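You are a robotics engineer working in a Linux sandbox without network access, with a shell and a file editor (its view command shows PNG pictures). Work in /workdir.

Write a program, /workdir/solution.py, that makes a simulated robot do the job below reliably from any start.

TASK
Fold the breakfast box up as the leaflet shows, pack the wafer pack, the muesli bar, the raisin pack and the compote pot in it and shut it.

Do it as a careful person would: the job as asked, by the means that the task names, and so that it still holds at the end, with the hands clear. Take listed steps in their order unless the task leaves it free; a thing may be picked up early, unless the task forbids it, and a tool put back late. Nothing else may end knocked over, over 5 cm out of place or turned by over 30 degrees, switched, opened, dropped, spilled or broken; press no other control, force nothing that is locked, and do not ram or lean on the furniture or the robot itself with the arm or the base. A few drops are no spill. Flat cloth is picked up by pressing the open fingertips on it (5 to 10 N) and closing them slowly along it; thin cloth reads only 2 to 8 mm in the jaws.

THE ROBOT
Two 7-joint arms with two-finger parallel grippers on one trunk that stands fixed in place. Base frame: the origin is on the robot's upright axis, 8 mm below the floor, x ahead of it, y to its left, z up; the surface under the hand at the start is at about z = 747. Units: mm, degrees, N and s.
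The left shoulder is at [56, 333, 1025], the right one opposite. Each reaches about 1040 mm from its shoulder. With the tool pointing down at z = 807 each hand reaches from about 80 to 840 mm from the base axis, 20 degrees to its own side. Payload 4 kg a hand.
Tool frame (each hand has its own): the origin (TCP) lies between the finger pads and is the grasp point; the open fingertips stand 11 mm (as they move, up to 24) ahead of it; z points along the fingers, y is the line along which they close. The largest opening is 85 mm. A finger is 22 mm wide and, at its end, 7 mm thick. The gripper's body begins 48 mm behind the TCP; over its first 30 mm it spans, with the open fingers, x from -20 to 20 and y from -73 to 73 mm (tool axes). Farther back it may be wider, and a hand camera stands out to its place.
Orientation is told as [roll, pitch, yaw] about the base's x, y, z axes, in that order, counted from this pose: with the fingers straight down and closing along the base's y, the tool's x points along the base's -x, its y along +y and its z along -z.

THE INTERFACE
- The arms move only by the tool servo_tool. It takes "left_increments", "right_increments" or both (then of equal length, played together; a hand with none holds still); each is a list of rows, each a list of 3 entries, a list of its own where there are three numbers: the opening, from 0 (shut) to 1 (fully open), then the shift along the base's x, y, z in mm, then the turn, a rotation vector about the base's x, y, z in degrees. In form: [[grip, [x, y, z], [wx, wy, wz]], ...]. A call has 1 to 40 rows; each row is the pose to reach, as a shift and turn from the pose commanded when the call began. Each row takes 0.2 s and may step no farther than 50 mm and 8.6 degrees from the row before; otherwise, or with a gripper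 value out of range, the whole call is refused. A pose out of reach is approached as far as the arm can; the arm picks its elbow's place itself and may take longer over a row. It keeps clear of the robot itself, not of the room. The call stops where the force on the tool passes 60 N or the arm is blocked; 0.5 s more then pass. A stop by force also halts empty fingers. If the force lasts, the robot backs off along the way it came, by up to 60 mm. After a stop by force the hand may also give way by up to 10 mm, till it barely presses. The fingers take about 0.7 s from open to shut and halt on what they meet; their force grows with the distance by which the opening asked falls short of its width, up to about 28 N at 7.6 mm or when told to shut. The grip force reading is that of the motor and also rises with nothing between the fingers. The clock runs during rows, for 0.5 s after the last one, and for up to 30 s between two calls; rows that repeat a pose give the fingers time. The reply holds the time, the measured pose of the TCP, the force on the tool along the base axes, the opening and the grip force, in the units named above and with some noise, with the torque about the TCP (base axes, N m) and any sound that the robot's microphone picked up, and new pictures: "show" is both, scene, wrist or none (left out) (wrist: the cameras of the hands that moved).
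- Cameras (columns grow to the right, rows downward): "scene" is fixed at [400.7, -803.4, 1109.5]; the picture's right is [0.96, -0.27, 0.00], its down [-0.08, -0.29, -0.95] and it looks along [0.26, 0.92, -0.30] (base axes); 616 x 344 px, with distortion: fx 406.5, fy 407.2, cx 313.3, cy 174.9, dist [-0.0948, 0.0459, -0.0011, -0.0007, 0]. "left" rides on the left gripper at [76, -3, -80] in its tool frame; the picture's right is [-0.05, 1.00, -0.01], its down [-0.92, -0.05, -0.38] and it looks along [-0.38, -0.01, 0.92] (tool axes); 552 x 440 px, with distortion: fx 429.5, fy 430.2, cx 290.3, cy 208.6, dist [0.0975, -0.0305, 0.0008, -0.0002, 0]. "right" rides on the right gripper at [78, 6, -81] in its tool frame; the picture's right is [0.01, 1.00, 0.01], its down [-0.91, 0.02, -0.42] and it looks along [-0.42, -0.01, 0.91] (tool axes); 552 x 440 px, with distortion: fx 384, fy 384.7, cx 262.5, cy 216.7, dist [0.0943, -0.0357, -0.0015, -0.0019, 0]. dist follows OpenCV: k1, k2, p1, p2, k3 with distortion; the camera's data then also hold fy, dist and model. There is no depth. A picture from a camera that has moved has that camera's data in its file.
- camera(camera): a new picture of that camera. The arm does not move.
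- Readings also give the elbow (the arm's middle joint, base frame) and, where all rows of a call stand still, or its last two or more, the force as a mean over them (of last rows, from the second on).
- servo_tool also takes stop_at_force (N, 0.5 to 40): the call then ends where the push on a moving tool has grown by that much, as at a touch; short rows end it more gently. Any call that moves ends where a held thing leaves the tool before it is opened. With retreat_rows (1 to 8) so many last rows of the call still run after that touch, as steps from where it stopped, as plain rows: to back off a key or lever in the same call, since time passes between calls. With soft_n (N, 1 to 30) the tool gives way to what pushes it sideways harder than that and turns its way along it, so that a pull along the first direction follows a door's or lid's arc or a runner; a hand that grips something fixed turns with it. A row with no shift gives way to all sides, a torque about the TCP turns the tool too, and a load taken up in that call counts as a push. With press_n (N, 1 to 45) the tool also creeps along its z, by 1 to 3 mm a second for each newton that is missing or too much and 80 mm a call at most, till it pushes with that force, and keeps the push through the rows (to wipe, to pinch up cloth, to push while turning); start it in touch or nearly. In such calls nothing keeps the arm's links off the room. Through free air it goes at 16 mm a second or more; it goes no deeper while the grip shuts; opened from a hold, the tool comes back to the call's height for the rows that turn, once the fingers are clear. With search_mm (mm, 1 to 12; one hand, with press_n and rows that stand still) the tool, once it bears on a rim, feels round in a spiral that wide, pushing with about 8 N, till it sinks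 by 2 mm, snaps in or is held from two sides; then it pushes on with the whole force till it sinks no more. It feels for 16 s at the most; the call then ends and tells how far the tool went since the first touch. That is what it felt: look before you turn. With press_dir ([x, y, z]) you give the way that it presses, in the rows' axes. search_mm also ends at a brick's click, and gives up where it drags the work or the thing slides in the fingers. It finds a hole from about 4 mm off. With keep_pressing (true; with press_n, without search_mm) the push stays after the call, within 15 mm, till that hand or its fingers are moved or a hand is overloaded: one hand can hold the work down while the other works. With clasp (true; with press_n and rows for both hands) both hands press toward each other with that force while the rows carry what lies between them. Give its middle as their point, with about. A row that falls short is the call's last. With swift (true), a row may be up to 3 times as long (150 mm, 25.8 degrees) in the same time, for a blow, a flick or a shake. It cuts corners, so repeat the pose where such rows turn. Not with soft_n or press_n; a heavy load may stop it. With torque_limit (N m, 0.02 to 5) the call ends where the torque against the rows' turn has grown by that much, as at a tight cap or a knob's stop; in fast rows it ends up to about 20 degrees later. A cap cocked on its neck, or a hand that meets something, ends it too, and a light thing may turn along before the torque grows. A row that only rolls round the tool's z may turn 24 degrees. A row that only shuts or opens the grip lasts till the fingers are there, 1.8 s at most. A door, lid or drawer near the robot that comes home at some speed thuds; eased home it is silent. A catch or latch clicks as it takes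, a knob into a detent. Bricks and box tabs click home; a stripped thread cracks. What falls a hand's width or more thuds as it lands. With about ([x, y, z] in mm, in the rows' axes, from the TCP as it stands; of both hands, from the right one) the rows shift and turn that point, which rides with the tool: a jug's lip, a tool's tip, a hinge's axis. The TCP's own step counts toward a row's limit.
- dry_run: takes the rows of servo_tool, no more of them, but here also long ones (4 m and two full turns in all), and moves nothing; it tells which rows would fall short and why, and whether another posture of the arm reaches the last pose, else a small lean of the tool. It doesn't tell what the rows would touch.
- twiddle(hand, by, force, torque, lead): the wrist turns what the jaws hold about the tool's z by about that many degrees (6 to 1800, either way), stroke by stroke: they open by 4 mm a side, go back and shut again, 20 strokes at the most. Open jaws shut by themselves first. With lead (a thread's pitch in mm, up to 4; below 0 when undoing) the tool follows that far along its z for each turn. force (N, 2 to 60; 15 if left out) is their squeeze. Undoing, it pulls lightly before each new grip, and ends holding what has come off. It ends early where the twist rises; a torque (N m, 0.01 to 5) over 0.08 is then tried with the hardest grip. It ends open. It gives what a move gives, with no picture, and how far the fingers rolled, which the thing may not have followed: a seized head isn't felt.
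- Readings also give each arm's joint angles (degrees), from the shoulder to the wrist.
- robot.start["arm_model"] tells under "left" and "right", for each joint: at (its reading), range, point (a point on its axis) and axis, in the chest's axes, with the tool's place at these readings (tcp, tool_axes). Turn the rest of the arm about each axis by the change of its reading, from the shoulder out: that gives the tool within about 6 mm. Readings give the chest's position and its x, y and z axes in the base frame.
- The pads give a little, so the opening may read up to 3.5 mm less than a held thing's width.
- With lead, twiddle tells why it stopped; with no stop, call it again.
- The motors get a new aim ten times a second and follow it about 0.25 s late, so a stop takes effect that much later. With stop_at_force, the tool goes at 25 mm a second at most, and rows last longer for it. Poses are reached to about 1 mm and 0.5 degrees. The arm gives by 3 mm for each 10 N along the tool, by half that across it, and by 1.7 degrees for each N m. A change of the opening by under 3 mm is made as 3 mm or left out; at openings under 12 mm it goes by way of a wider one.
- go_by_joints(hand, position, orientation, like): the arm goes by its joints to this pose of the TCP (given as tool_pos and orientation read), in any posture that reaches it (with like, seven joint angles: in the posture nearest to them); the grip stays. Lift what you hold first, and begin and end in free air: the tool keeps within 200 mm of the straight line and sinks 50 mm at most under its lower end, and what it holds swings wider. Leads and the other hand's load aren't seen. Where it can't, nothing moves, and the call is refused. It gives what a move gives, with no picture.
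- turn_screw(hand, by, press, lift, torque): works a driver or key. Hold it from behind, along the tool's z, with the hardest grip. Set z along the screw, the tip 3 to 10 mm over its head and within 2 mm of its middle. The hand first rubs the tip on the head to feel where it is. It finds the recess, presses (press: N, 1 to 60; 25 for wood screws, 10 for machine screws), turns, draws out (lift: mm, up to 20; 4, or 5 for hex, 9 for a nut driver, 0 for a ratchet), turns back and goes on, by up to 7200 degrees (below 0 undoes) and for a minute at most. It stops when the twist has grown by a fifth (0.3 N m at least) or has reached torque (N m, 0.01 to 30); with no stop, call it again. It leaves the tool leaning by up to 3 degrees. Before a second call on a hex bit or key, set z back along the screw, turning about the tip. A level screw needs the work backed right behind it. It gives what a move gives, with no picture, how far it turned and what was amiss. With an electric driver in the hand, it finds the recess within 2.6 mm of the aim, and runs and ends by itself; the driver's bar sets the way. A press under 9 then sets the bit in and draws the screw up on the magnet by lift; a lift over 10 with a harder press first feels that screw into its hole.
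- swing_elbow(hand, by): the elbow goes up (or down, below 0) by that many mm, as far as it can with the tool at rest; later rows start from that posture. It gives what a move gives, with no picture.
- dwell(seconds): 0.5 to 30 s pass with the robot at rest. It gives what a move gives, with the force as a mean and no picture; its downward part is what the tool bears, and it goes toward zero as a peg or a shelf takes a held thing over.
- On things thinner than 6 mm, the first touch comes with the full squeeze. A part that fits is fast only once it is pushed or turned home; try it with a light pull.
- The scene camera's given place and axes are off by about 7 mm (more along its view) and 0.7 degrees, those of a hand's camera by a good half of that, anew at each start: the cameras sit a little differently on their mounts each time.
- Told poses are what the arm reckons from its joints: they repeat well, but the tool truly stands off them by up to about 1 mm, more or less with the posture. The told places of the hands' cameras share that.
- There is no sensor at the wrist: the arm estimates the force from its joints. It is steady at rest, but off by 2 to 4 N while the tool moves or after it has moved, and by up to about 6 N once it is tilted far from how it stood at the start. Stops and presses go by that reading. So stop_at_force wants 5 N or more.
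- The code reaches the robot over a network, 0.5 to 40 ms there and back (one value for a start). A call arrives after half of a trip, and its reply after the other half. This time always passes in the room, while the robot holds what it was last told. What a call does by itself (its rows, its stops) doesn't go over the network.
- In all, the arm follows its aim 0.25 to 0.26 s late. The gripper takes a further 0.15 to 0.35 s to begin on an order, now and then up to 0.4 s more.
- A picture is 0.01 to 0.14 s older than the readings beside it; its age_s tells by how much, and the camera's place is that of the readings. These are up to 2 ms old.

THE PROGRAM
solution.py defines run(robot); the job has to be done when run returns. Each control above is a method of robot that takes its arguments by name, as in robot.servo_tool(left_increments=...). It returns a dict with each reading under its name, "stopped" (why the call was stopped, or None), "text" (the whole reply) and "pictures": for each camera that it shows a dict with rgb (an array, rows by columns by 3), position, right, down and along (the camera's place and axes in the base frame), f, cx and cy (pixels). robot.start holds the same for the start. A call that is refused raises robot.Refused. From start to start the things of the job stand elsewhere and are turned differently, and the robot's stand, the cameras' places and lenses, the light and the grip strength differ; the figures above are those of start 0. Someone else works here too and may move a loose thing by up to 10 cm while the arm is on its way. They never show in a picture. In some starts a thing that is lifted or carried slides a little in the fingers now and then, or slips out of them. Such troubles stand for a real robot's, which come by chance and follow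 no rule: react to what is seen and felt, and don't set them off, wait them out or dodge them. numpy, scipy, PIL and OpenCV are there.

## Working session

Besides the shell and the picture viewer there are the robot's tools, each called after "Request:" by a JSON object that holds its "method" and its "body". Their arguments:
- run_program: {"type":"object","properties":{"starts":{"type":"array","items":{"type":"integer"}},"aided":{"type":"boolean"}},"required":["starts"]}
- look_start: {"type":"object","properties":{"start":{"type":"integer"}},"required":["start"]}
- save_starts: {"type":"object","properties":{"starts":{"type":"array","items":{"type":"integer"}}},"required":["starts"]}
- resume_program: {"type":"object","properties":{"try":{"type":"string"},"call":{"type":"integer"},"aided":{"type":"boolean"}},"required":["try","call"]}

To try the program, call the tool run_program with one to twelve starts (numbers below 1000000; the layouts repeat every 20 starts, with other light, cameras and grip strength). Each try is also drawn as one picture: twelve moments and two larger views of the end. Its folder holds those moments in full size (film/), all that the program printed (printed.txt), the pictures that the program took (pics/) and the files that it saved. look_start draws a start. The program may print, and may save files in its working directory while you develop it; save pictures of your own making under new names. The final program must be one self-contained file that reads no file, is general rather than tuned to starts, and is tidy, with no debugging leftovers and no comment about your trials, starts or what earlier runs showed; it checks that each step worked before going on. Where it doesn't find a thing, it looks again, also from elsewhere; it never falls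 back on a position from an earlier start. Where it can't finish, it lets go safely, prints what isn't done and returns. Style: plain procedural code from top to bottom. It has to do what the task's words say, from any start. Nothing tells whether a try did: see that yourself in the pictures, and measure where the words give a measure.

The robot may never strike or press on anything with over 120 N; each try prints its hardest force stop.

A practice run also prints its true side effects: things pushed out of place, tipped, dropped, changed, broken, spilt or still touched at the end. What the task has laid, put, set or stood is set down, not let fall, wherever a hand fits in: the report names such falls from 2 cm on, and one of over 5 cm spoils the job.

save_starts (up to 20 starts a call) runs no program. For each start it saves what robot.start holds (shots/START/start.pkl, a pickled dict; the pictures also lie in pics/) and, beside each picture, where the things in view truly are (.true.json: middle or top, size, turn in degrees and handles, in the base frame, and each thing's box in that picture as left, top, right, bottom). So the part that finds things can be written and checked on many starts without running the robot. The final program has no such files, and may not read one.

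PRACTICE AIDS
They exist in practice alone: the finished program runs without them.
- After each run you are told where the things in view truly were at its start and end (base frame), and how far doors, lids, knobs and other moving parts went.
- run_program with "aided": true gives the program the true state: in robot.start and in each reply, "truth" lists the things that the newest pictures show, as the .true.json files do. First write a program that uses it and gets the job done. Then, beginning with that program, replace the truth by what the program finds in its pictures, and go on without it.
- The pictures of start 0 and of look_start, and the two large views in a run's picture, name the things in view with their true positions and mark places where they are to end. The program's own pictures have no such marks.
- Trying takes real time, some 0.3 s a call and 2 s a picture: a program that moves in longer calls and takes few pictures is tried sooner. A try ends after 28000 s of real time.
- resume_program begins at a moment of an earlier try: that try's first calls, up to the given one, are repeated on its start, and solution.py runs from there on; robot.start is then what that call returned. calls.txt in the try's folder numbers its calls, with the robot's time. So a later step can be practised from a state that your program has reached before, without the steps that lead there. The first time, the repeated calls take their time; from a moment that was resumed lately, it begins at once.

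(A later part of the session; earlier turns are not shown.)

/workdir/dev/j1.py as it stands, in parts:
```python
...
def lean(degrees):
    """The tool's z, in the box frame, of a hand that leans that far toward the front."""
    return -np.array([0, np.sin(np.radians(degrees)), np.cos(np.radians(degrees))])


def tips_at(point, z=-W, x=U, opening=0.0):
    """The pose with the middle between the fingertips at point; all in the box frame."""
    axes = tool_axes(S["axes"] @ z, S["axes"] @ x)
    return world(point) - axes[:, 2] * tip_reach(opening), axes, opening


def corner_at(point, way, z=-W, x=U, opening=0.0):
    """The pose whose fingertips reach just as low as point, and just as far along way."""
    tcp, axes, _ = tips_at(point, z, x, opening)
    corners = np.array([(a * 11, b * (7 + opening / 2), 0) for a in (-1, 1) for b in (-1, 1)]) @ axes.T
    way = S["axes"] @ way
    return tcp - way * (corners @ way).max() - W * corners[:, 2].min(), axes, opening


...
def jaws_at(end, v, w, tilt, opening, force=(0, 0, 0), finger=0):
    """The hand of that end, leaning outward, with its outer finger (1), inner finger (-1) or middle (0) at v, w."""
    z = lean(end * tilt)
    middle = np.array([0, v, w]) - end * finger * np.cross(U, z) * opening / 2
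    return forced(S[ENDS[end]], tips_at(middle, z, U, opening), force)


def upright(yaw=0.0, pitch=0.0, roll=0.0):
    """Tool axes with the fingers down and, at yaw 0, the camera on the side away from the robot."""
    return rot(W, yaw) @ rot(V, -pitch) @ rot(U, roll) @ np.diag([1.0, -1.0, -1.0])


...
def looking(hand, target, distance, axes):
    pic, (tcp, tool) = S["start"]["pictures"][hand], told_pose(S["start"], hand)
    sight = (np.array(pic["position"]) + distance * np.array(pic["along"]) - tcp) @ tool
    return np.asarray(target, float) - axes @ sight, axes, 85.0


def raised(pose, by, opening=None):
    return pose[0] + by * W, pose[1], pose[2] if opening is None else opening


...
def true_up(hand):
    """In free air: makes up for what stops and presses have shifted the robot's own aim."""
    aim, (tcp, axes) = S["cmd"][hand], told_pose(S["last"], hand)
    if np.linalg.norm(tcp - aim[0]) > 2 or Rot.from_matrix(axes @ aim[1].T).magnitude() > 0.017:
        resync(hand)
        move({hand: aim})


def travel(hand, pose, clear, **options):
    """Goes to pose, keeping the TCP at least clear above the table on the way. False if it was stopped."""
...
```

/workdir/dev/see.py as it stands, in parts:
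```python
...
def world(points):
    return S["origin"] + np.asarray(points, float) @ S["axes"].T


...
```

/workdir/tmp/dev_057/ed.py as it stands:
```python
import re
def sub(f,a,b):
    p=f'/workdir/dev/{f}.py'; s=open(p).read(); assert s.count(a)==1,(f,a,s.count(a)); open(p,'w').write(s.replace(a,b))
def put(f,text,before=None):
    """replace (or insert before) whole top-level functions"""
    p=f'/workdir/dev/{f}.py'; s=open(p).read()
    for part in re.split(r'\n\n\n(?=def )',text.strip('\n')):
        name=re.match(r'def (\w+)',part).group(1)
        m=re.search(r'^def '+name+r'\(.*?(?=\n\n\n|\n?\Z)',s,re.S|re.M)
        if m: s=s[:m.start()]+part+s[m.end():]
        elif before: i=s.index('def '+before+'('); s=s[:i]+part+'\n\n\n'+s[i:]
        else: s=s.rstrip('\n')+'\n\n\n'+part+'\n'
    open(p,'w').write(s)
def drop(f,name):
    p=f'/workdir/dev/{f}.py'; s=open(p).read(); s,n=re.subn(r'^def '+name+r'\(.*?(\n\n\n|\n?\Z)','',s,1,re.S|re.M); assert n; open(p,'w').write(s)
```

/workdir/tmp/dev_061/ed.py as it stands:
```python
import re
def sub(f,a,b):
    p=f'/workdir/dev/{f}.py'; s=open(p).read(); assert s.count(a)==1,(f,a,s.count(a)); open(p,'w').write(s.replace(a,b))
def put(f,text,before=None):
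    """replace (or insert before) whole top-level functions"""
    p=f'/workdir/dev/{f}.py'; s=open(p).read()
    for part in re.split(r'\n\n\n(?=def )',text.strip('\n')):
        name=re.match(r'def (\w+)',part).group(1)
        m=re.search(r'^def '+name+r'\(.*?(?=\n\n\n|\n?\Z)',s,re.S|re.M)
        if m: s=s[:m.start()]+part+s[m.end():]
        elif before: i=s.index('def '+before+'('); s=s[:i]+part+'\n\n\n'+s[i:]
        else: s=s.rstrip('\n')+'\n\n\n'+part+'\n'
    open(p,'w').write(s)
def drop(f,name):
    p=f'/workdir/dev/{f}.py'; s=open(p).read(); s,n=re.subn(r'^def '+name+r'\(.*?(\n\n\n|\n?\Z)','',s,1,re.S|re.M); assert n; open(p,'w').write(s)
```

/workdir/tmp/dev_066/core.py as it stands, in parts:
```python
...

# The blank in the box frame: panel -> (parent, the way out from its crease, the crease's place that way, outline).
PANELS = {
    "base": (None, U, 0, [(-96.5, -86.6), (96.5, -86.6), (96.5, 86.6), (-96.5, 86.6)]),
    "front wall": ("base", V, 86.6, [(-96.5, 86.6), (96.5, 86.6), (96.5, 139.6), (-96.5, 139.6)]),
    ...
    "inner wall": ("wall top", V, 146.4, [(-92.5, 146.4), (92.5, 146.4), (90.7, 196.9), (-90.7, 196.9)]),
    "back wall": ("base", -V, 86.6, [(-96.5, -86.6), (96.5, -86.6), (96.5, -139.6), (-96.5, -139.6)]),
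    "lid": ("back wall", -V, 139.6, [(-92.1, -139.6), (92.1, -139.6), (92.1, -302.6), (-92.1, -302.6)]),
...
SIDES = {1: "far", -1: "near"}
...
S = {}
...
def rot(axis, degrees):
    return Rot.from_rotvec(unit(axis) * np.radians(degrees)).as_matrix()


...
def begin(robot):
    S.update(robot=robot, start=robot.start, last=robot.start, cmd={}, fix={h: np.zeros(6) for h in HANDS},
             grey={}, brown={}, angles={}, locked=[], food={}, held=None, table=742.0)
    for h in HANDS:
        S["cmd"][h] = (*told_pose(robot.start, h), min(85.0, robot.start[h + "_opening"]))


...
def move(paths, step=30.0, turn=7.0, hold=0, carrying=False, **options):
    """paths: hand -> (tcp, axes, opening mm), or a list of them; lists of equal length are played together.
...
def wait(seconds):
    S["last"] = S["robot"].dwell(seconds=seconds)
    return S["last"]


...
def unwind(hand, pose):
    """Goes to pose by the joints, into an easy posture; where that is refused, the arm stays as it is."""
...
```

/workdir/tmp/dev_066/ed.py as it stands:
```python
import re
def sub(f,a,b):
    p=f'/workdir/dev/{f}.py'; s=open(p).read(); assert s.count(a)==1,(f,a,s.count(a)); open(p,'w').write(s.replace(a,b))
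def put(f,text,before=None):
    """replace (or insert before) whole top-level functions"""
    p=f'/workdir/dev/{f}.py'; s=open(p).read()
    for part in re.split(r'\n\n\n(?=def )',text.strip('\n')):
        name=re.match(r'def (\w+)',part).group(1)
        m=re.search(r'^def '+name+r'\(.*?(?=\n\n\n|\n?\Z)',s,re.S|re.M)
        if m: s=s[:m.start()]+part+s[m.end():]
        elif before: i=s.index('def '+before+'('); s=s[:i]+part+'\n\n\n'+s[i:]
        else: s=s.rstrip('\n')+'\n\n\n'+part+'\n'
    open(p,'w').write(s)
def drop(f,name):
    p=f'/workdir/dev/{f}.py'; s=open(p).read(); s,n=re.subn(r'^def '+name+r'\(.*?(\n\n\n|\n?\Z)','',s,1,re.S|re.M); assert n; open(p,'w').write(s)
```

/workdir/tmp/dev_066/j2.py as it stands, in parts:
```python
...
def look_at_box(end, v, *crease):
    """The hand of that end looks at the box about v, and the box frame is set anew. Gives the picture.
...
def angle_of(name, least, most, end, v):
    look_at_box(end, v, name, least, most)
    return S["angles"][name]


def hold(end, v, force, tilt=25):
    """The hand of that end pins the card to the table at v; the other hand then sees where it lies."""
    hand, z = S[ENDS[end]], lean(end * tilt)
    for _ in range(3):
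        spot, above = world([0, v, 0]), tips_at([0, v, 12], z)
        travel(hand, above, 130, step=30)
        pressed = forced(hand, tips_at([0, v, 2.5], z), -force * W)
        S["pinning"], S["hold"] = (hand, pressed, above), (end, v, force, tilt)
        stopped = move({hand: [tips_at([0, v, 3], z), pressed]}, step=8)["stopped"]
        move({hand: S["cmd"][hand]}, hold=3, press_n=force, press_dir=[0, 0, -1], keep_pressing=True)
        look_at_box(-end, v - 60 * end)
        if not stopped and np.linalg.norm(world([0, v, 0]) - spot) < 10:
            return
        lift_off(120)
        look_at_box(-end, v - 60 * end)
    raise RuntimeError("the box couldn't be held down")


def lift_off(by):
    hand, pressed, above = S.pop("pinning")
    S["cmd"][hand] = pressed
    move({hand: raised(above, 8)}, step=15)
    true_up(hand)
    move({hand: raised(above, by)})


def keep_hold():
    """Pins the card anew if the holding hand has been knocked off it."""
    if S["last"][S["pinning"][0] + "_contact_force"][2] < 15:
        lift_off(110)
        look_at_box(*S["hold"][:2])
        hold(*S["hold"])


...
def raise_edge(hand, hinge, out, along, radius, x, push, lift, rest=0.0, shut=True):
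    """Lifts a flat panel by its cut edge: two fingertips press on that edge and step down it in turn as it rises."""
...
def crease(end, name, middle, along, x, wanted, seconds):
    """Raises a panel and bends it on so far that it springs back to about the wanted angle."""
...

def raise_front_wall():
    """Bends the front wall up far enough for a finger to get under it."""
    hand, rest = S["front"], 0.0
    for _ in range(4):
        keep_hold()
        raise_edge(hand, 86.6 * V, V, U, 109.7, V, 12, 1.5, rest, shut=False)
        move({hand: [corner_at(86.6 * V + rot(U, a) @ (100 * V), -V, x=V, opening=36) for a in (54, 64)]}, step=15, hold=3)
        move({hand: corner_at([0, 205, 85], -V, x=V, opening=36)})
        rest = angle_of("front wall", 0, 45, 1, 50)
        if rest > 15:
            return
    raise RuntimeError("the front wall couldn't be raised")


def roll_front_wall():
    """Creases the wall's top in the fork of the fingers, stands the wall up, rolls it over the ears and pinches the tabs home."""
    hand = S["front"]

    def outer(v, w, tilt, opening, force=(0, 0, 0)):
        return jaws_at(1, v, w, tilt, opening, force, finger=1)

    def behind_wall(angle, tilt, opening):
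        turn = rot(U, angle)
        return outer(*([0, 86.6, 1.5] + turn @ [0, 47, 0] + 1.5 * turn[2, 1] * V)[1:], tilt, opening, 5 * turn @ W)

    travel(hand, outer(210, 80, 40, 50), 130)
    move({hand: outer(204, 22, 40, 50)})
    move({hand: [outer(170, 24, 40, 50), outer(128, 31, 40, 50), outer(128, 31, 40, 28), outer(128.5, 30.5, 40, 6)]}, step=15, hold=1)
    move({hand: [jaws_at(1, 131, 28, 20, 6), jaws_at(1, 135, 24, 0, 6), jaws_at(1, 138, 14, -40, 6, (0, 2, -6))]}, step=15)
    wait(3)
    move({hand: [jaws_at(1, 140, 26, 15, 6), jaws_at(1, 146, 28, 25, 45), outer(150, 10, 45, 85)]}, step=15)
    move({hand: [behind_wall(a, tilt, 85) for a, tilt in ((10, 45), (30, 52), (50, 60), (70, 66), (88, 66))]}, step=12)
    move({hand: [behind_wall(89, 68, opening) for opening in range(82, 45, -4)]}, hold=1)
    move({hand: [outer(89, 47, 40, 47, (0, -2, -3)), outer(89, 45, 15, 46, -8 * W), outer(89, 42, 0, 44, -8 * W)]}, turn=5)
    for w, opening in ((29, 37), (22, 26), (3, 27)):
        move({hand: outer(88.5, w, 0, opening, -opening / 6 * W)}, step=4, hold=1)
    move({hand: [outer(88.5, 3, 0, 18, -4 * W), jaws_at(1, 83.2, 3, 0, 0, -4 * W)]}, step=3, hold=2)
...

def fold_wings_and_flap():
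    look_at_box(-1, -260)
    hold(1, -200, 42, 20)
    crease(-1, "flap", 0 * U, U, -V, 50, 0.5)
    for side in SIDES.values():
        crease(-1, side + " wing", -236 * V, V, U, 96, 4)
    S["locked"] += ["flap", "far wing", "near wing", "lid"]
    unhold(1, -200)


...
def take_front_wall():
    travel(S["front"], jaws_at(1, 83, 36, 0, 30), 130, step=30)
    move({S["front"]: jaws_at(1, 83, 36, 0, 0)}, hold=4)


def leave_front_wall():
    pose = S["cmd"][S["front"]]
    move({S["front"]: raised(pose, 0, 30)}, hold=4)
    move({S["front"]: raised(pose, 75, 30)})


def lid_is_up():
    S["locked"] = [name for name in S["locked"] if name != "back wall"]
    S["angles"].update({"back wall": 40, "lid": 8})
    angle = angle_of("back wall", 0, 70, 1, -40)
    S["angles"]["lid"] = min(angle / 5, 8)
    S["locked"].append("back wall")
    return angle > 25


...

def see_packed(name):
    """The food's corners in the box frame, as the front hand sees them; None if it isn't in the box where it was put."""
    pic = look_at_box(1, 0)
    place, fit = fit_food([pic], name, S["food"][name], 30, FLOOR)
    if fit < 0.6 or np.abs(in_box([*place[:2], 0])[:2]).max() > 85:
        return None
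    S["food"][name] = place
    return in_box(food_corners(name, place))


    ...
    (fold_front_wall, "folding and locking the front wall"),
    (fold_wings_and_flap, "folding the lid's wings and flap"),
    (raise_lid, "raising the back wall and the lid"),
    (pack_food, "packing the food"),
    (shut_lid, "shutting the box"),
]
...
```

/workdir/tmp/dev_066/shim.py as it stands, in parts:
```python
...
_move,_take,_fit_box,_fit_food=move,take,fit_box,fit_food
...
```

```bash
cd /workdir && cat > dev/x1.py <<'E'
def run(robot):
    begin(robot)
    unwind("right", (np.array([460, -300, 1060.]), upright(), 85.0))
    _move({"right": looking("right", [930, 30, 880], 470, upright(15, 72))})
    robot.camera(camera="right")
E
./M -e x1
```

```text
(no output)
```

Request:
{"method": "run_program", "body": {"starts": [0], "aided": true}}

```text
start 0: the program ran to its end; ended at 12 s after 3 calls; force stops 0; side effects: none; picture: runs/069_start0/film.png
truly, at the start (base frame, mm): breakfast box middle [575.0, 158.0, 749.0], turned 160.0 degrees; wafer pack middle [576.0, 552.0, 759.0], turned 95.0 degrees; breakfast box inside top [575.0, 156.0, 750.0], turned 160.0 degrees; muesli bar middle [598.0, -304.0, 756.0], turned -143.0 degrees; raisin pack middle [443.0, 451.0, 757.0], turned -25.0 degrees; compote pot middle [802.0, -235.0, 760.0], turned 172.0 degrees; breakfast box lid middle [499.0, -50.0, 749.0], turned to 0.0 degrees (shut 90.0, open 0.0); breakfast box right lid wing middle [392.0, -15.0, 749.0], turned to 0.0 degrees (shut 90.0, open 0.0); breakfast box lid flap middle [464.0, -147.0, 749.0], turned to 0.0 degrees (shut 90.0, open 0.0); breakfast box back wall middle [536.0, 51.0, 749.0], turned to -0.0 degrees (shut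 90.0, open 0.0); breakfast box left lid wing middle [604.0, -92.0, 749.0], turned to 0.0 degrees (shut 90.0, open 0.0); breakfast box right back ear middle [421.0, 94.0, 749.0], turned to 0.0 degrees (shut 90.0, open 0.0); breakfast box left back ear middle [652.0, 10.0, 749.0], turned to 0.0 degrees (shut 90.0, open 0.0); breakfast box right side middle [459.0, 200.0, 749.0], turned to 0.0 degrees (shut 90.0, open 0.0); breakfast box left side middle [691.0, 115.0, 749.0], turned to 0.0 degrees (shut 90.0, open 0.0); breakfast box front wall middle [614.0, 264.0, 749.0], turned to -0.0 degrees (shut 90.0, open 0.0)
truly, at the end (base frame, mm): breakfast box middle [575.0, 158.0, 749.0], turned 160.0 degrees; wafer pack middle [576.0, 552.0, 759.0], turned 95.0 degrees; breakfast box inside top [575.0, 156.0, 750.0], turned 160.0 degrees; muesli bar middle [598.0, -304.0, 756.0], turned -143.0 degrees; raisin pack middle [443.0, 451.0, 757.0], turned -25.0 degrees; compote pot middle [802.0, -235.0, 760.0], turned 172.0 degrees; breakfast box left back ear middle [652.0, 10.0, 749.0], turned to 0.0 degrees (shut 90.0, open 0.0); breakfast box left lid wing middle [604.0, -92.0, 749.0], turned to 0.0 degrees (shut 90.0, open 0.0); breakfast box back wall middle [536.0, 51.0, 749.0], turned to -0.0 degrees (shut 90.0, open 0.0); breakfast box lid middle [499.0, -50.0, 749.0], turned to 0.0 degrees (shut 90.0, open 0.0); breakfast box left side middle [691.0, 115.0, 749.0], turned to 0.0 degrees (shut 90.0, open 0.0); breakfast box leaflet middle [910.0, 75.0, 880.0], turned -87.0 degrees; breakfast box lid flap middle [464.0, -147.0, 749.0], turned to 0.0 degrees (shut 90.0, open 0.0); breakfast box right lid wing middle [392.0, -15.0, 749.0], turned to 0.0 degrees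 (shut 90.0, open 0.0); breakfast box right back ear middle [421.0, 94.0, 749.0], turned to 0.0 degrees (shut 90.0, open 0.0); breakfast box left front ear middle [729.0, 221.0, 749.0], turned to -0.0 degrees (shut 90.0, open 0.0)
truly, parts that move: breakfast box lid turns from 90 (shut) to 0 (open) degrees: 0 at the start, 0 to 0 on the way, 0 at the end; breakfast box right lid wing turns from 90 (shut) to 0 (open) degrees: 0 at the start, 0 to 0 on the way, 0 at the end; breakfast box lid flap turns from 90 (shut) to 0 (open) degrees: 0 at the start, 0 to 0 on the way, 0 at the end; breakfast box back wall turns from 90 (shut) to 0 (open) degrees: -0 at the start, -0 to -0 on the way, -0 at the end; breakfast box left lid wing turns from 90 (shut) to 0 (open) degrees: 0 at the start, 0 to 0 on the way, 0 at the end; breakfast box right back ear turns from 90 (shut) to 0 (open) degrees: 0 at the start, 0 to 0 on the way, 0 at the end; breakfast box left back ear turns from 90 (shut) to 0 (open) degrees: 0 at the start, 0 to 0 on the way, 0 at the end; breakfast box right side turns from 90 (shut) to 0 (open) degrees: 0 at the start, 0 to 0 on the way, 0 at the end
```

```bash
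cd /workdir && python3 -c "
import cv2,glob
f=sorted(glob.glob('runs/069_start0/pics/*right.png'))[-1]
i=cv2.imread(f); cv2.imwrite('tmp/a.png',cv2.resize(i,None,fx=2.2,fy=2.2,interpolation=cv2.INTER_CUBIC))"
```

```text
(no output)
```

View /workdir/tmp/a.png

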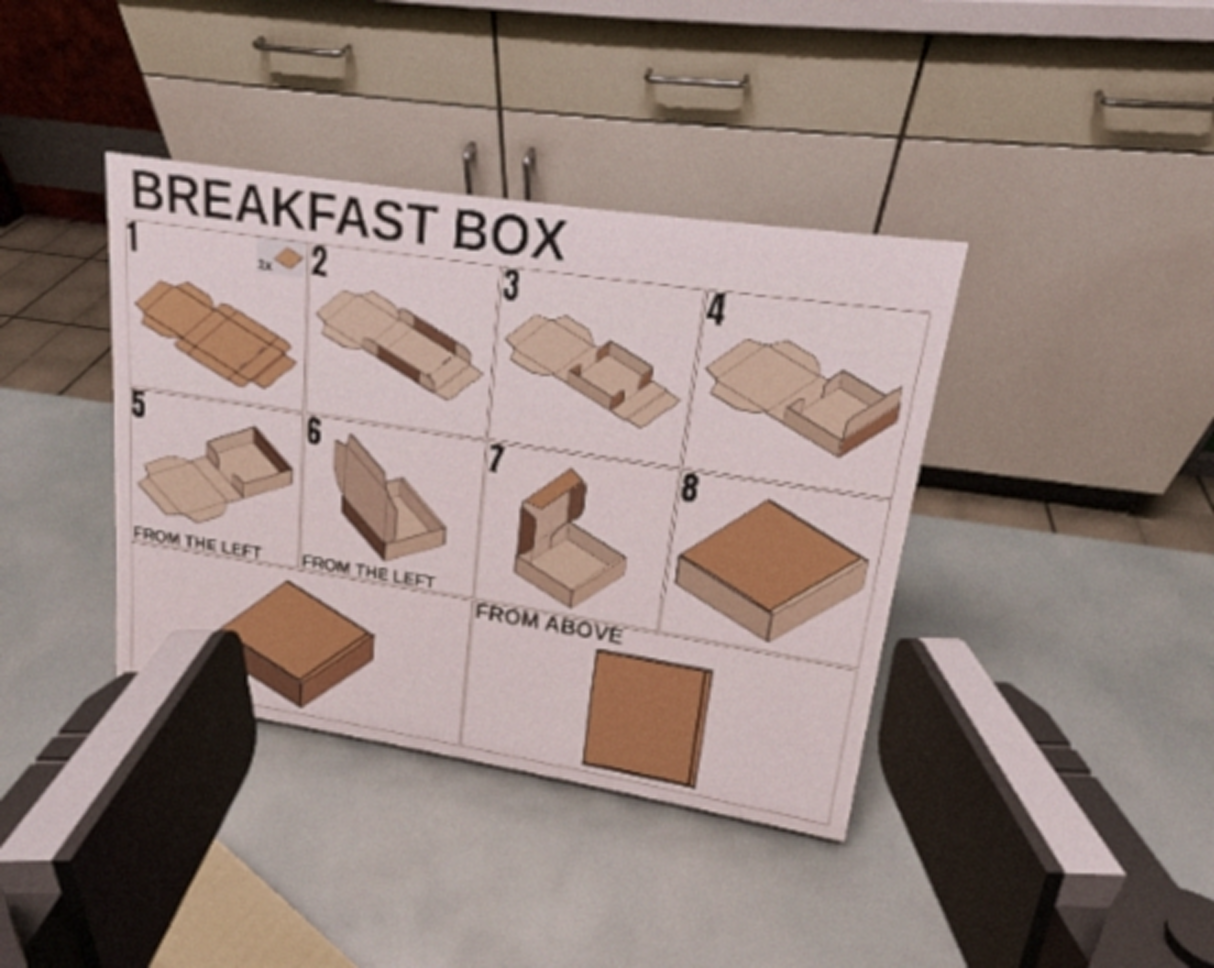

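```bash
cd /workdir && rm -rf tmp/dev_068 && cp -r dev tmp/dev_068 && sed -n '1,/^def look_round/p' dev/j1.py; grep -E "raise_front_wall|roll_front|raise_lid|push_back|lift_lid" runs/068_start200/log.txt | cut -c1-150
```

```text
# ---------------------------------------------------------------- poses

def lean(degrees):
    """The tool's z, in the box frame, of a hand that leans that far toward the front."""
    return -np.array([0, np.sin(np.radians(degrees)), np.cos(np.radians(degrees))])


def tips_at(point, z=-W, x=U, opening=0.0):
    """The pose with the middle between the fingertips at point; all in the box frame."""
    axes = tool_axes(S["axes"] @ z, S["axes"] @ x)
    return world(point) - axes[:, 2] * tip_reach(opening), axes, opening


def corner_at(point, way, z=-W, x=U, opening=0.0):
    """The pose whose fingertips reach just as low as point, and just as far along way."""
    tcp, axes, _ = tips_at(point, z, x, opening)
    corners = np.array([(a * 11, b * (7 + opening / 2), 0) for a in (-1, 1) for b in (-1, 1)]) @ axes.T
    way = S["axes"] @ way
    return tcp - way * (corners @ way).max() - W * corners[:, 2].min(), axes, opening


def forced(hand, pose, force):
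    return pushing(hand, pose, S["axes"] @ np.asarray(force, float))


def jaws_at(end, v, w, tilt, opening, force=(0, 0, 0), finger=0):
    """The hand of that end, leaning outward, with its outer finger (1), inner finger (-1) or middle (0) at v, w."""
    z = lean(end * tilt)
    middle = np.array([0, v, w]) - end * finger * np.cross(U, z) * opening / 2
    return forced(S[ENDS[end]], tips_at(middle, z, U, opening), force)


def upright(yaw=0.0, pitch=0.0, roll=0.0):
    """Tool axes with the fingers down and, at yaw 0, the camera on the side away from the robot."""
    return rot(W, yaw) @ rot(V, -pitch) @ rot(U, roll) @ np.diag([1.0, -1.0, -1.0])


def heading_of(pose):
    return np.degrees(np.arctan2(pose[1][1, 0], pose[1][0, 0]))


def looking(hand, target, distance, axes):
    pic, (tcp, tool) = S["start"]["pictures"][hand], told_pose(S["start"], hand)
    sight = (np.array(pic["position"]) + distance * np.array(pic["along"]) - tcp) @ tool
    return np.asarray(target, float) - axes @ sight, axes, 85.0


def raised(pose, by, opening=None):
    return pose[0] + by * W, pose[1], pose[2] if opening is None else opening


def shoulder(hand):
    return np.array(S["start"]["chest position"]) + S["start"]["arm_model"][hand]["point"][1]


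def in_reach(hand, pose):
    return 255 < np.linalg.norm(pose[0] - WRIST * pose[1][:, 2] - shoulder(hand)) < 712


def true_up(hand):
    """In free air: makes up for what stops and presses have shifted the robot's own aim."""
    aim, (tcp, axes) = S["cmd"][hand], told_pose(S["last"], hand)
    if np.linalg.norm(tcp - aim[0]) > 2 or Rot.from_matrix(axes @ aim[1].T).magnitude() > 0.017:
        resync(hand)
        move({hand: aim})


def travel(hand, pose, clear, **options):
    """Goes to pose, keeping the TCP at least clear above the table on the way. False if it was stopped."""
    here = S["cmd"][hand]
    way = [raised(p, max(0, S["table"] + clear - p[0][2])) for p in (here, pose)]
    near = np.linalg.norm((here[0] - pose[0])[:2]) < 40
    if move({hand: [pose] if near else way + [pose]}, **{"step": 42, "turn": 8.4, **options})["stopped"]:
        return False
    true_up(hand)
    return True


def stand_back(*hands):
    """Takes the hands high up to their own sides, and unwinds an arm that has got twisted."""
    poses = {h: (np.array([460, 1.45 * shoulder(h)[1], S["table"] + 300]), upright(), 85.0) for h in hands}
    move({h: [raised(S["cmd"][h], max(0, S["table"] + 260 - S["cmd"][h][0][2])), poses[h]] for h in hands}, step=42, turn=8.4)
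    for hand, pose in poses.items():
        if np.abs(easy_posture(hand, pose) - S["last"][hand + "_joint angles"]).max() > 60:
            unwind(hand, pose)


# ---------------------------------------------------------------- looking round

def look_round():
m raise_edge:13<raise_front_wall:5 c205 t=389 l[1.1, 219.4, 7.8] F[0, 0, 0] o36.0 g0
m raise_edge:14<raise_front_wall:5 c206 t=391 l[1.0, 209.5, 0.0] F[1, 12, 4] o36.0 g1
m raise_edge:15<raise_front_wall:5 c207 t=393 l[-1.9, 208.6, 3.3] F[1, 8, 3] o36.0 g0
m raise_edge:20<raise_front_wall:5 c208 t=395 l[-1.1, 168.8, 74.2] F[1, 6, 2] o36.0 g0
m raise_front_wall:6<fold_front_wall:2 c209 t=397 l[-1.1, 141.0, 89.7] F[1, 3, 2] o36.0 g0
m raise_front_wall:7<fold_front_wall:2 c210 t=398 l[-1.5, 214.9, 84.1] F[1, -1, 1] o36.0 g0
m look_at_box:16<raise_front_wall:8 c211 t=401 l[44.5, 136.7, 288.0] F[1, 1, 0] o85.2 g0
b look_at_box:18<raise_front_wall:8 c212 q=0.81 [491.5, 106.4, 359.4] Rs=85 Ls=84 box[0.5, -0.4, -0.1] -0.4
a raise_front_wall:8<fold_front_wall:2 c212 front wall 24 true 0.0
m roll_front_wall:11<fold_front_wall:3 c213 t=403 l[-0.7, 191.0, 95.5] F[2, 1, 3] o50.4 g0
m roll_front_wall:12<fold_front_wall:3 c214 t=404 l[-0.8, 184.2, 37.0] F[1, 1, 2] o50.4 g0
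m roll_front_wall:13<fold_front_wall:3 c215 t=407 l[-1.3, 125.8, 31.8] F[3, 2, 0] o6.4 g1
m roll_front_wall:14<fold_front_wall:3 c216 t=410 l[-0.8, 138.6, 13.5] F[2, -1, 5] o6.0 g1
m roll_front_wall:16<fold_front_wall:3 c218 t=416 l[-0.3, 120.0, 39.3] F[-1, 1, 2] o85.2 g0
m roll_front_wall:17<fold_front_wall:3 c219 t=419 l[-1.4, 70.1, 87.5] F[3, 5, 0] o85.2 g0
m roll_front_wall:18<fold_front_wall:3 c220 t=421 l[-1.6, 76.8, 71.8] F[3, 4, 4] o46.0 g1
m roll_front_wall:19<fold_front_wall:3 c221 t=426 l[-2.4, 65.7, 39.2] F[3, -1, 4] o43.2 g1
m roll_front_wall:21<fold_front_wall:3 c222 t=427 l[-1.9, 68.7, 28.3] F[2, 0, 6] o37.6 g1
m roll_front_wall:21<fold_front_wall:3 c223 t=428 l[-1.2, 74.6, 21.6] F[0, 0, 6] o24.8 g3
m roll_front_wall:21<fold_front_wall:3 c224 t=430 l[-1.6, 73.9, 2.5] F[1, 1, 6] o27.2 g1
m roll_front_wall:22<fold_front_wall:3 c225 t=432 l[-1.7, 82.9, 2.8] F[-1, 2, 6] o9.2 g19
m roll_front_wall:24<fold_front_wall:3 c226 t=434 l[-1.7, 83.0, 2.7] F[0, -7, 8] o9.2 g20
m roll_front_wall:27<fold_front_wall:3 c227 t=436 l[-1.0, 82.9, 7.6] F[0, 0, -1] o30.4 g0
m roll_front_wall:28<fold_front_wall:3 c228 t=438 l[-1.0, 81.7, 69.6] F[2, 0, 0] o0.0 g33
!! roll_front_wall:28<fold_front_wall:3 heard: click, click
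m roll_front_wall:29<fold_front_wall:3 c229 t=440 l[-0.9, 81.4, 55.6] F[1, 0, 22] o0.0 g35
m roll_front_wall:30<fold_front_wall:3 c230 t=441 l[-0.6, 82.1, 109.3] F[2, 1, 0] o0.0 g33
m take_front_wall:1<raise_lid:2 c283 t=539 l[0.4, 82.8, 36.3] F[0, 1, 0] o29.6 g0
m take_front_wall:2<raise_lid:2 c284 t=541 l[0.4, 82.8, 35.5] F[2, 0, 0] o9.6 g44
m look_at_box:16<raise_lid:3 c285 t=544 r[72.7, -150.8, 276.0] F[1, 1, 2] o85.2 g0
b look_at_box:18<raise_lid:3 c286 q=0.95 [488.5, 102.6, 359.2] box[0.4, 2.4, -0.1] -0.2
m lift_lid:11<raise_lid:5 c287 t=546 r[-0.3, -373.9, 84.6] F[-2, 1, 2] o34.4 g0
m lift_lid:12<raise_lid:5 c288 t=548 r[0.1, -316.6, 17.4] F[1, 1, 1] o34.4 g0
m lift_lid:13<raise_lid:5 c289 t=549 r[-0.2, -315.0, 17.8] F[1, 5, 1] o2.8 g40
m lift_lid:14<raise_lid:5 c290 t=555 r[-0.5, -119.0, 233.3] F[-1, -2, 4] o3.2 g40
m lift_lid:15<raise_lid:5 c291 t=558 r[0.0, -221.2, 190.4] F[0, 0, 2] o2.8 g40
m lift_lid:16<raise_lid:5 c292 t=559 r[0.2, -221.6, 189.9] F[0, 1, 0] o30.0 g0
m lift_lid:17<raise_lid:5 c293 t=562 r[0.2, -329.2, 239.6] F[-1, 0, 0] o30.0 g0
m push_back_wall_up:3<raise_lid:6 c294 t=566 r[0.6, -340.4, 30.1] F[-3, -1, 1] o0.0 g36
m push_back_wall_up:4<raise_lid:6 c295 t=569 r[0.4, -172.9, 123.0] F[-2, -1, -1] o0.0 g36
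m push_back_wall_up:5<raise_lid:6 c296 t=571 r[-0.2, -148.2, 73.0] F[-3, -1, 2] o80.0 g1
m push_back_wall_up:6<raise_lid:6 c297 t=573 r[-0.6, -73.9, 76.2] F[-1, -4, 0] o80.4 g0
m push_back_wall_up:8<raise_lid:6 c299 t=582 r[-0.2, -253.5, 57.1] F[-2, -1, 2] o40.0 g0
m push_back_wall_up:9<raise_lid:6 c300 t=585 r[0.2, -339.8, 250.1] F[-1, 2, 1] o85.2 g0
m leave_front_wall:2<raise_lid:7 c301 t=587 l[-1.2, 86.6, 36.3] F[1, 0, 1] o30.4 g0
m leave_front_wall:3<raise_lid:7 c302 t=588 l[-1.8, 86.8, 111.8] F[2, 0, -1] o30.4 g0
a lid_is_up:3<raise_lid:8 c304 back wall 38 true -0.0
== raise_lid c305 t=592
```

```bash
cd /workdir/dev && python3 - <<'E' &&
from ed import *
sub('core','"base": (None, U, 0,','"base": (None, V, -86.6,')
sub('core','"back wall": ("base", -V, 86.6,','"back wall": (None, -V, 86.6,')
sub('core','''the crease's place that way, outline).
''','''the crease's place that way, outline).
# The base and the back wall share a crease on the table, and the angles of both count from the table.
''')
sub('j2','''    for _ in range(3):
        spot, above = world([0, v, 0]), tips_at([0, v, 12], z)
''','''    for _ in range(3):
        if "back wall" in S["angles"]:
            rock_back()
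        spot, above = world([0, v, 0]), tips_at([0, v, 12], z)
''')
sub('j2','''    true_up(hand)
    move({hand: raised(above, by)})
''','''    true_up(hand)
    if by > 50 and "base" in S["angles"]:
        rock_forward()
    else:
        move({hand: raised(above, by)})
''')
put('j2','''def on_lid(angle):
    return tips_at(-86.6 * V + rot(U, -angle) @ [0, -113.4, 12], lean(20))


def rock_back():
    """The front hand presses the raised lid down to the table; the light tray tips up as it goes."""
    travel(S["front"], on_lid(65), 150)
    move({S["front"]: [on_lid(a) for a in np.linspace(52, 0, 5)]}, step=10)
    S["angles"].update(base=S["angles"].pop("back wall"), lid=0)


def rock_forward():
    move({S["front"]: [on_lid(a) for a in np.linspace(13, 65, 5)]}, step=8)
    S["angles"].update({"back wall": S["angles"].pop("base"), "lid": 8})
''','hold')
drop('j2','raise_front_wall')
put('j2','''def raise_front_wall():
    """Bends the front wall up against the ears; it springs about half way back."""
    hand, rest = S["front"], 0.0

    def at(angle, radius):
        return corner_at(86.6 * V + rot(U, angle) @ (radius * V), -V, x=V, opening=36)

    for _ in range(4):
        keep_hold()
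        raise_edge(hand, 86.6 * V, V, U, 109.7, V, 12, 1.5, rest, shut=False)
        move({hand: [at(54, 100), at(68, 96), at(84, 92), at(99, 92)]}, step=15, hold=2)
        move({hand: [at(84, 92), at(60, 98), at(36, 150)]}, step=20)
        rest = angle_of("front wall", 0, 60, 1, 50)
        if rest > 30:
            return
    raise RuntimeError("the front wall couldn't be raised")
''','roll_front_wall')
sub('j2','''    travel(hand, outer(210, 80, 40, 50), 130)
    move({hand: outer(204, 22, 40, 50)})
    move({hand: [outer(170, 24, 40, 50), outer(128, 31, 40, 50), outer(128, 31, 40, 28), outer(128.5, 30.5, 40, 6)]}, step=15, hold=1)
''','''    def astride(radius, opening):
        return jaws_at(1, *(86.6 * V + rot(U, S["angles"]["front wall"]) @ (radius * V))[1:], 40, opening)

    travel(hand, astride(135, 50), 150)
    move({hand: [astride(90, 50), astride(52, 30), outer(128.5, 30.5, 40, 6)]}, step=12, hold=3)
''')
drop('j2','fold_wings_and_flap'); drop('j2','lift_lid'); drop('j2','push_back_wall_up'); drop('j2','raise_lid')
put('j2','''def get_under_lid():
    """The front hand tips the box by its front wall, so that the back hand can slip in under the end of the lid."""
    front, back = S["front"], S["back"]
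    move({front: jaws_at(1, 92.5, 36, 15, 0), back: jaws_at(-1, -395, 150, 60, 0)}, step=25)
    move({back: [jaws_at(-1, -370, 35, 68, 0), jaws_at(-1, -315, 35, 68, 0)]}, step=25)
    move({front: jaws_at(1, 83, 36, 0, 0)}, turn=4)


def push_back_wall_up():
    """Lifts the lid from below and stands the back wall up with one finger, while the other bears the lid."""
    hand = S["back"]
    move({hand: [jaws_at(-1, *(-86.6 * V - rot(U, -a) @ (r * V))[1:], 68, 0) for a, r in ((18, 232), (32, 230), (45, 205), (55, 150))]}, step=20)
    move({hand: jaws_at(-1, -135, 112, 72, 80, finger=-1)}, step=8)
    move({hand: jaws_at(-1, -88.1, 38, 72, 80, 6 * V, finger=1)}, step=8)
    wait(5)
    move({hand: [jaws_at(-1, -150, 38, 72, 80, finger=1), jaws_at(-1, -260, 38, 72, 40, finger=1)]}, step=20)
    move({hand: [jaws_at(-1, -355, 70, 65, 40), jaws_at(-1, -365, 250, 30, 85)]})


def raise_lid():
    for _ in range(3):
        look_at_box(1, 0)
        take_front_wall()
        look_at_box(-1, -60)
        get_under_lid()
        push_back_wall_up()
        leave_front_wall()
        if lid_is_up():
            return
    raise RuntimeError("the lid wouldn't stay up")


def fold_wings_and_flap():
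    hold(1, -200, 42, 20)
    crease(-1, "flap", 0 * U, U, -V, 50, 0.5)
    for side in SIDES.values():
        crease(-1, side + " wing", -236 * V, V, U, 96, 4)
    S["locked"] += ["flap", "far wing", "near wing"]
    lift_off(110)
    if not lid_is_up():
        raise_lid()


# ---------------------------------------------------------------- packing and shutting
''','see_packed')
sub('j2','''    S["locked"] = [name for name in S["locked"] if name != "back wall"]
''','''    S["locked"] = [name for name in S["locked"] if name != "back wall"] + ["lid"]
''')
sub('j2','''    (fold_wings_and_flap, "folding the lid's wings and flap"),
    (raise_lid, "raising the back wall and the lid"),
''','''    (raise_lid, "raising the back wall and the lid"),
    (fold_wings_and_flap, "folding the lid's wings and flap"),
''')
E
grep -n -B4 -A4 "packing and shutting" j2.py; cd .. && ./M -r 068_start200 fold_sides_and_ears -u fold_wings_and_flap -w raise_front_wall,roll_front,get_under,push_back,rock_,hold,crease
```

```text
292-    S["locked"].append("back wall")
293-    return angle > 25
294-
295-
296:# ---------------------------------------------------------------- packing and shutting
297-
298-def get_under_lid():
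299-    """The front hand tips the box by its front wall, so that the back hand can slip in under the end of the lid."""
300-    front, back = S["front"], S["back"]
--
337-    if not lid_is_up():
338-        raise_lid()
339-
340-
341:# ---------------------------------------------------------------- packing and shutting
342-
343-
344-def see_packed(name):
345-    """The food's corners in the box frame, as the front hand sees them; None if it isn't in the box where it was put."""
try 068_start200 call 200
```

```bash
cd /workdir/dev && sed -i '342d;296,297d' j2.py && sed -n '290,298p;336,343p' j2.py && cd .. && ./M -r 068_start200 fold_sides_and_ears -u fold_wings_and_flap -w raise_front_wall,roll_front,get_under,push_back,rock_,hold,crease
```

```text
    angle = angle_of("back wall", 0, 70, 1, -40)
    S["angles"]["lid"] = min(angle / 5, 8)
    S["locked"].append("back wall")
    return angle > 25


def get_under_lid():
    """The front hand tips the box by its front wall, so that the back hand can slip in under the end of the lid."""
    front, back = S["front"], S["back"]
        raise_lid()


# ---------------------------------------------------------------- packing and shutting

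def see_packed(name):
    """The food's corners in the box frame, as the front hand sees them; None if it isn't in the box where it was put."""
    pic = look_at_box(1, 0)
try 068_start200 call 200
```

Request:
{"method": "resume_program", "body": {"try": "068_start200", "call": 200, "aided": true}}

```text
start 200: the program ran to its end; ended at 628 s after 267 calls; force stops 0; side effects: none; picture: runs/070_start200/film.png
truly, at the start (base frame, mm): breakfast box middle [575.0, 158.0, 749.0], turned 160.0 degrees; wafer pack middle [576.0, 552.0, 759.0], turned 95.0 degrees; breakfast box inside top [575.0, 156.0, 750.0], turned 160.0 degrees; muesli bar middle [598.0, -304.0, 756.0], turned -143.0 degrees; raisin pack middle [443.0, 451.0, 757.0], turned -25.0 degrees; compote pot middle [802.0, -235.0, 760.0], turned 172.0 degrees; breakfast box lid middle [499.0, -50.0, 749.0], turned to 0.0 degrees (shut 90.0, open 0.0); breakfast box right lid wing middle [392.0, -15.0, 749.0], turned to 0.0 degrees (shut 90.0, open 0.0); breakfast box lid flap middle [464.0, -147.0, 749.0], turned to 0.0 degrees (shut 90.0, open 0.0); breakfast box back wall middle [536.0, 51.0, 749.0], turned to -0.0 degrees (shut 90.0, open 0.0); breakfast box right back ear middle [421.0, 94.0, 749.0], turned to 0.0 degrees (shut 90.0, open 0.0); breakfast box left lid wing middle [604.0, -92.0, 749.0], turned to 0.0 degrees (shut 90.0, open 0.0); breakfast box left back ear middle [652.0, 10.0, 749.0], turned to 0.0 degrees (shut 90.0, open 0.0); breakfast box right front ear middle [498.0, 306.0, 749.0], turned to -0.0 degrees (shut 90.0, open 0.0); breakfast box right side middle [459.0, 200.0, 749.0], turned to 0.0 degrees (shut 90.0, open 0.0); breakfast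 box front wall middle [614.0, 264.0, 749.0], turned to -0.0 degrees (shut 90.0, open 0.0)
truly, at the end (base frame, mm): breakfast box middle [482.0, 63.0, 749.0], turned -179.0 degrees; wafer pack middle [576.0, 552.0, 759.0], turned 95.0 degrees; breakfast box inside top [482.0, 61.0, 750.0], turned -179.0 degrees; muesli bar middle [692.0, -345.0, 756.0], turned -180.0 degrees; raisin pack middle [445.0, 486.0, 757.0], turned 0.0 degrees; compote pot middle [802.0, -235.0, 760.0], turned 172.0 degrees; breakfast box lid flap middle [485.0, -105.0, 958.0], turned to 51.3 degrees (shut 90.0, open 0.0); breakfast box wall top middle [481.0, 146.0, 802.0], turned to 87.2 degrees (shut 90.0, open 0.0); breakfast box left lid wing middle [574.0, -70.0, 872.0], turned to 97.7 degrees (shut 90.0, open 0.0); breakfast box lid middle [485.0, -90.0, 862.0], turned to 27.2 degrees (shut 90.0, open 0.0); breakfast box left front ear middle [549.0, 147.0, 776.0], turned to 89.6 degrees (shut 90.0, open 0.0); breakfast box inner wall middle [481.0, 142.0, 776.0], turned to 92.0 degrees (shut 90.0, open 0.0); breakfast box front wall middle [481.0, 149.0, 776.0], turned to 89.5 degrees (shut 90.0, open 0.0); breakfast box left side middle [579.0, 64.0, 776.0], turned to 89.2 degrees (shut 90.0, open 0.0); breakfast box right lid wing middle [394.0, -73.0, 873.0], turned to 94.4 degrees (shut 90.0, open 0.0); breakfast box left back ear middle [551.0, -22.0, 776.0], turned to 85.8 degrees (shut 90.0, open 0.0)
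truly, parts that move: breakfast box lid turns from 90 (shut) to 0 (open) degrees: 0 at the start, -0.8 to 51.4 on the way, 27.2 at the end; breakfast box right lid wing turns from 90 (shut) to 0 (open) degrees: 0 at the start, 0 to 163.4 on the way, 94.4 at the end; breakfast box lid flap turns from 90 (shut) to 0 (open) degrees: 0 at the start, 0 to 100.1 on the way, 51.3 at the end; breakfast box back wall turns from 90 (shut) to 0 (open) degrees: -0 at the start, -2 to 90.5 on the way, 43.4 at the end; breakfast box right back ear turns from 90 (shut) to 0 (open) degrees: 0 at the start, -33.5 to 146.8 on the way, 85.7 at the end; breakfast box left lid wing turns from 90 (shut) to 0 (open) degrees: 0 at the start, 0 to 169.3 on the way, 97.7 at the end; breakfast box left back ear turns from 90 (shut) to 0 (open) degrees: 0 at the start, -29.9 to 148.6 on the way, 85.8 at the end; breakfast box right front ear turns from 90 (shut) to 0 (open) degrees: -0 at the start, -33.6 to 148.6 on the way, 92.3 at the end
```

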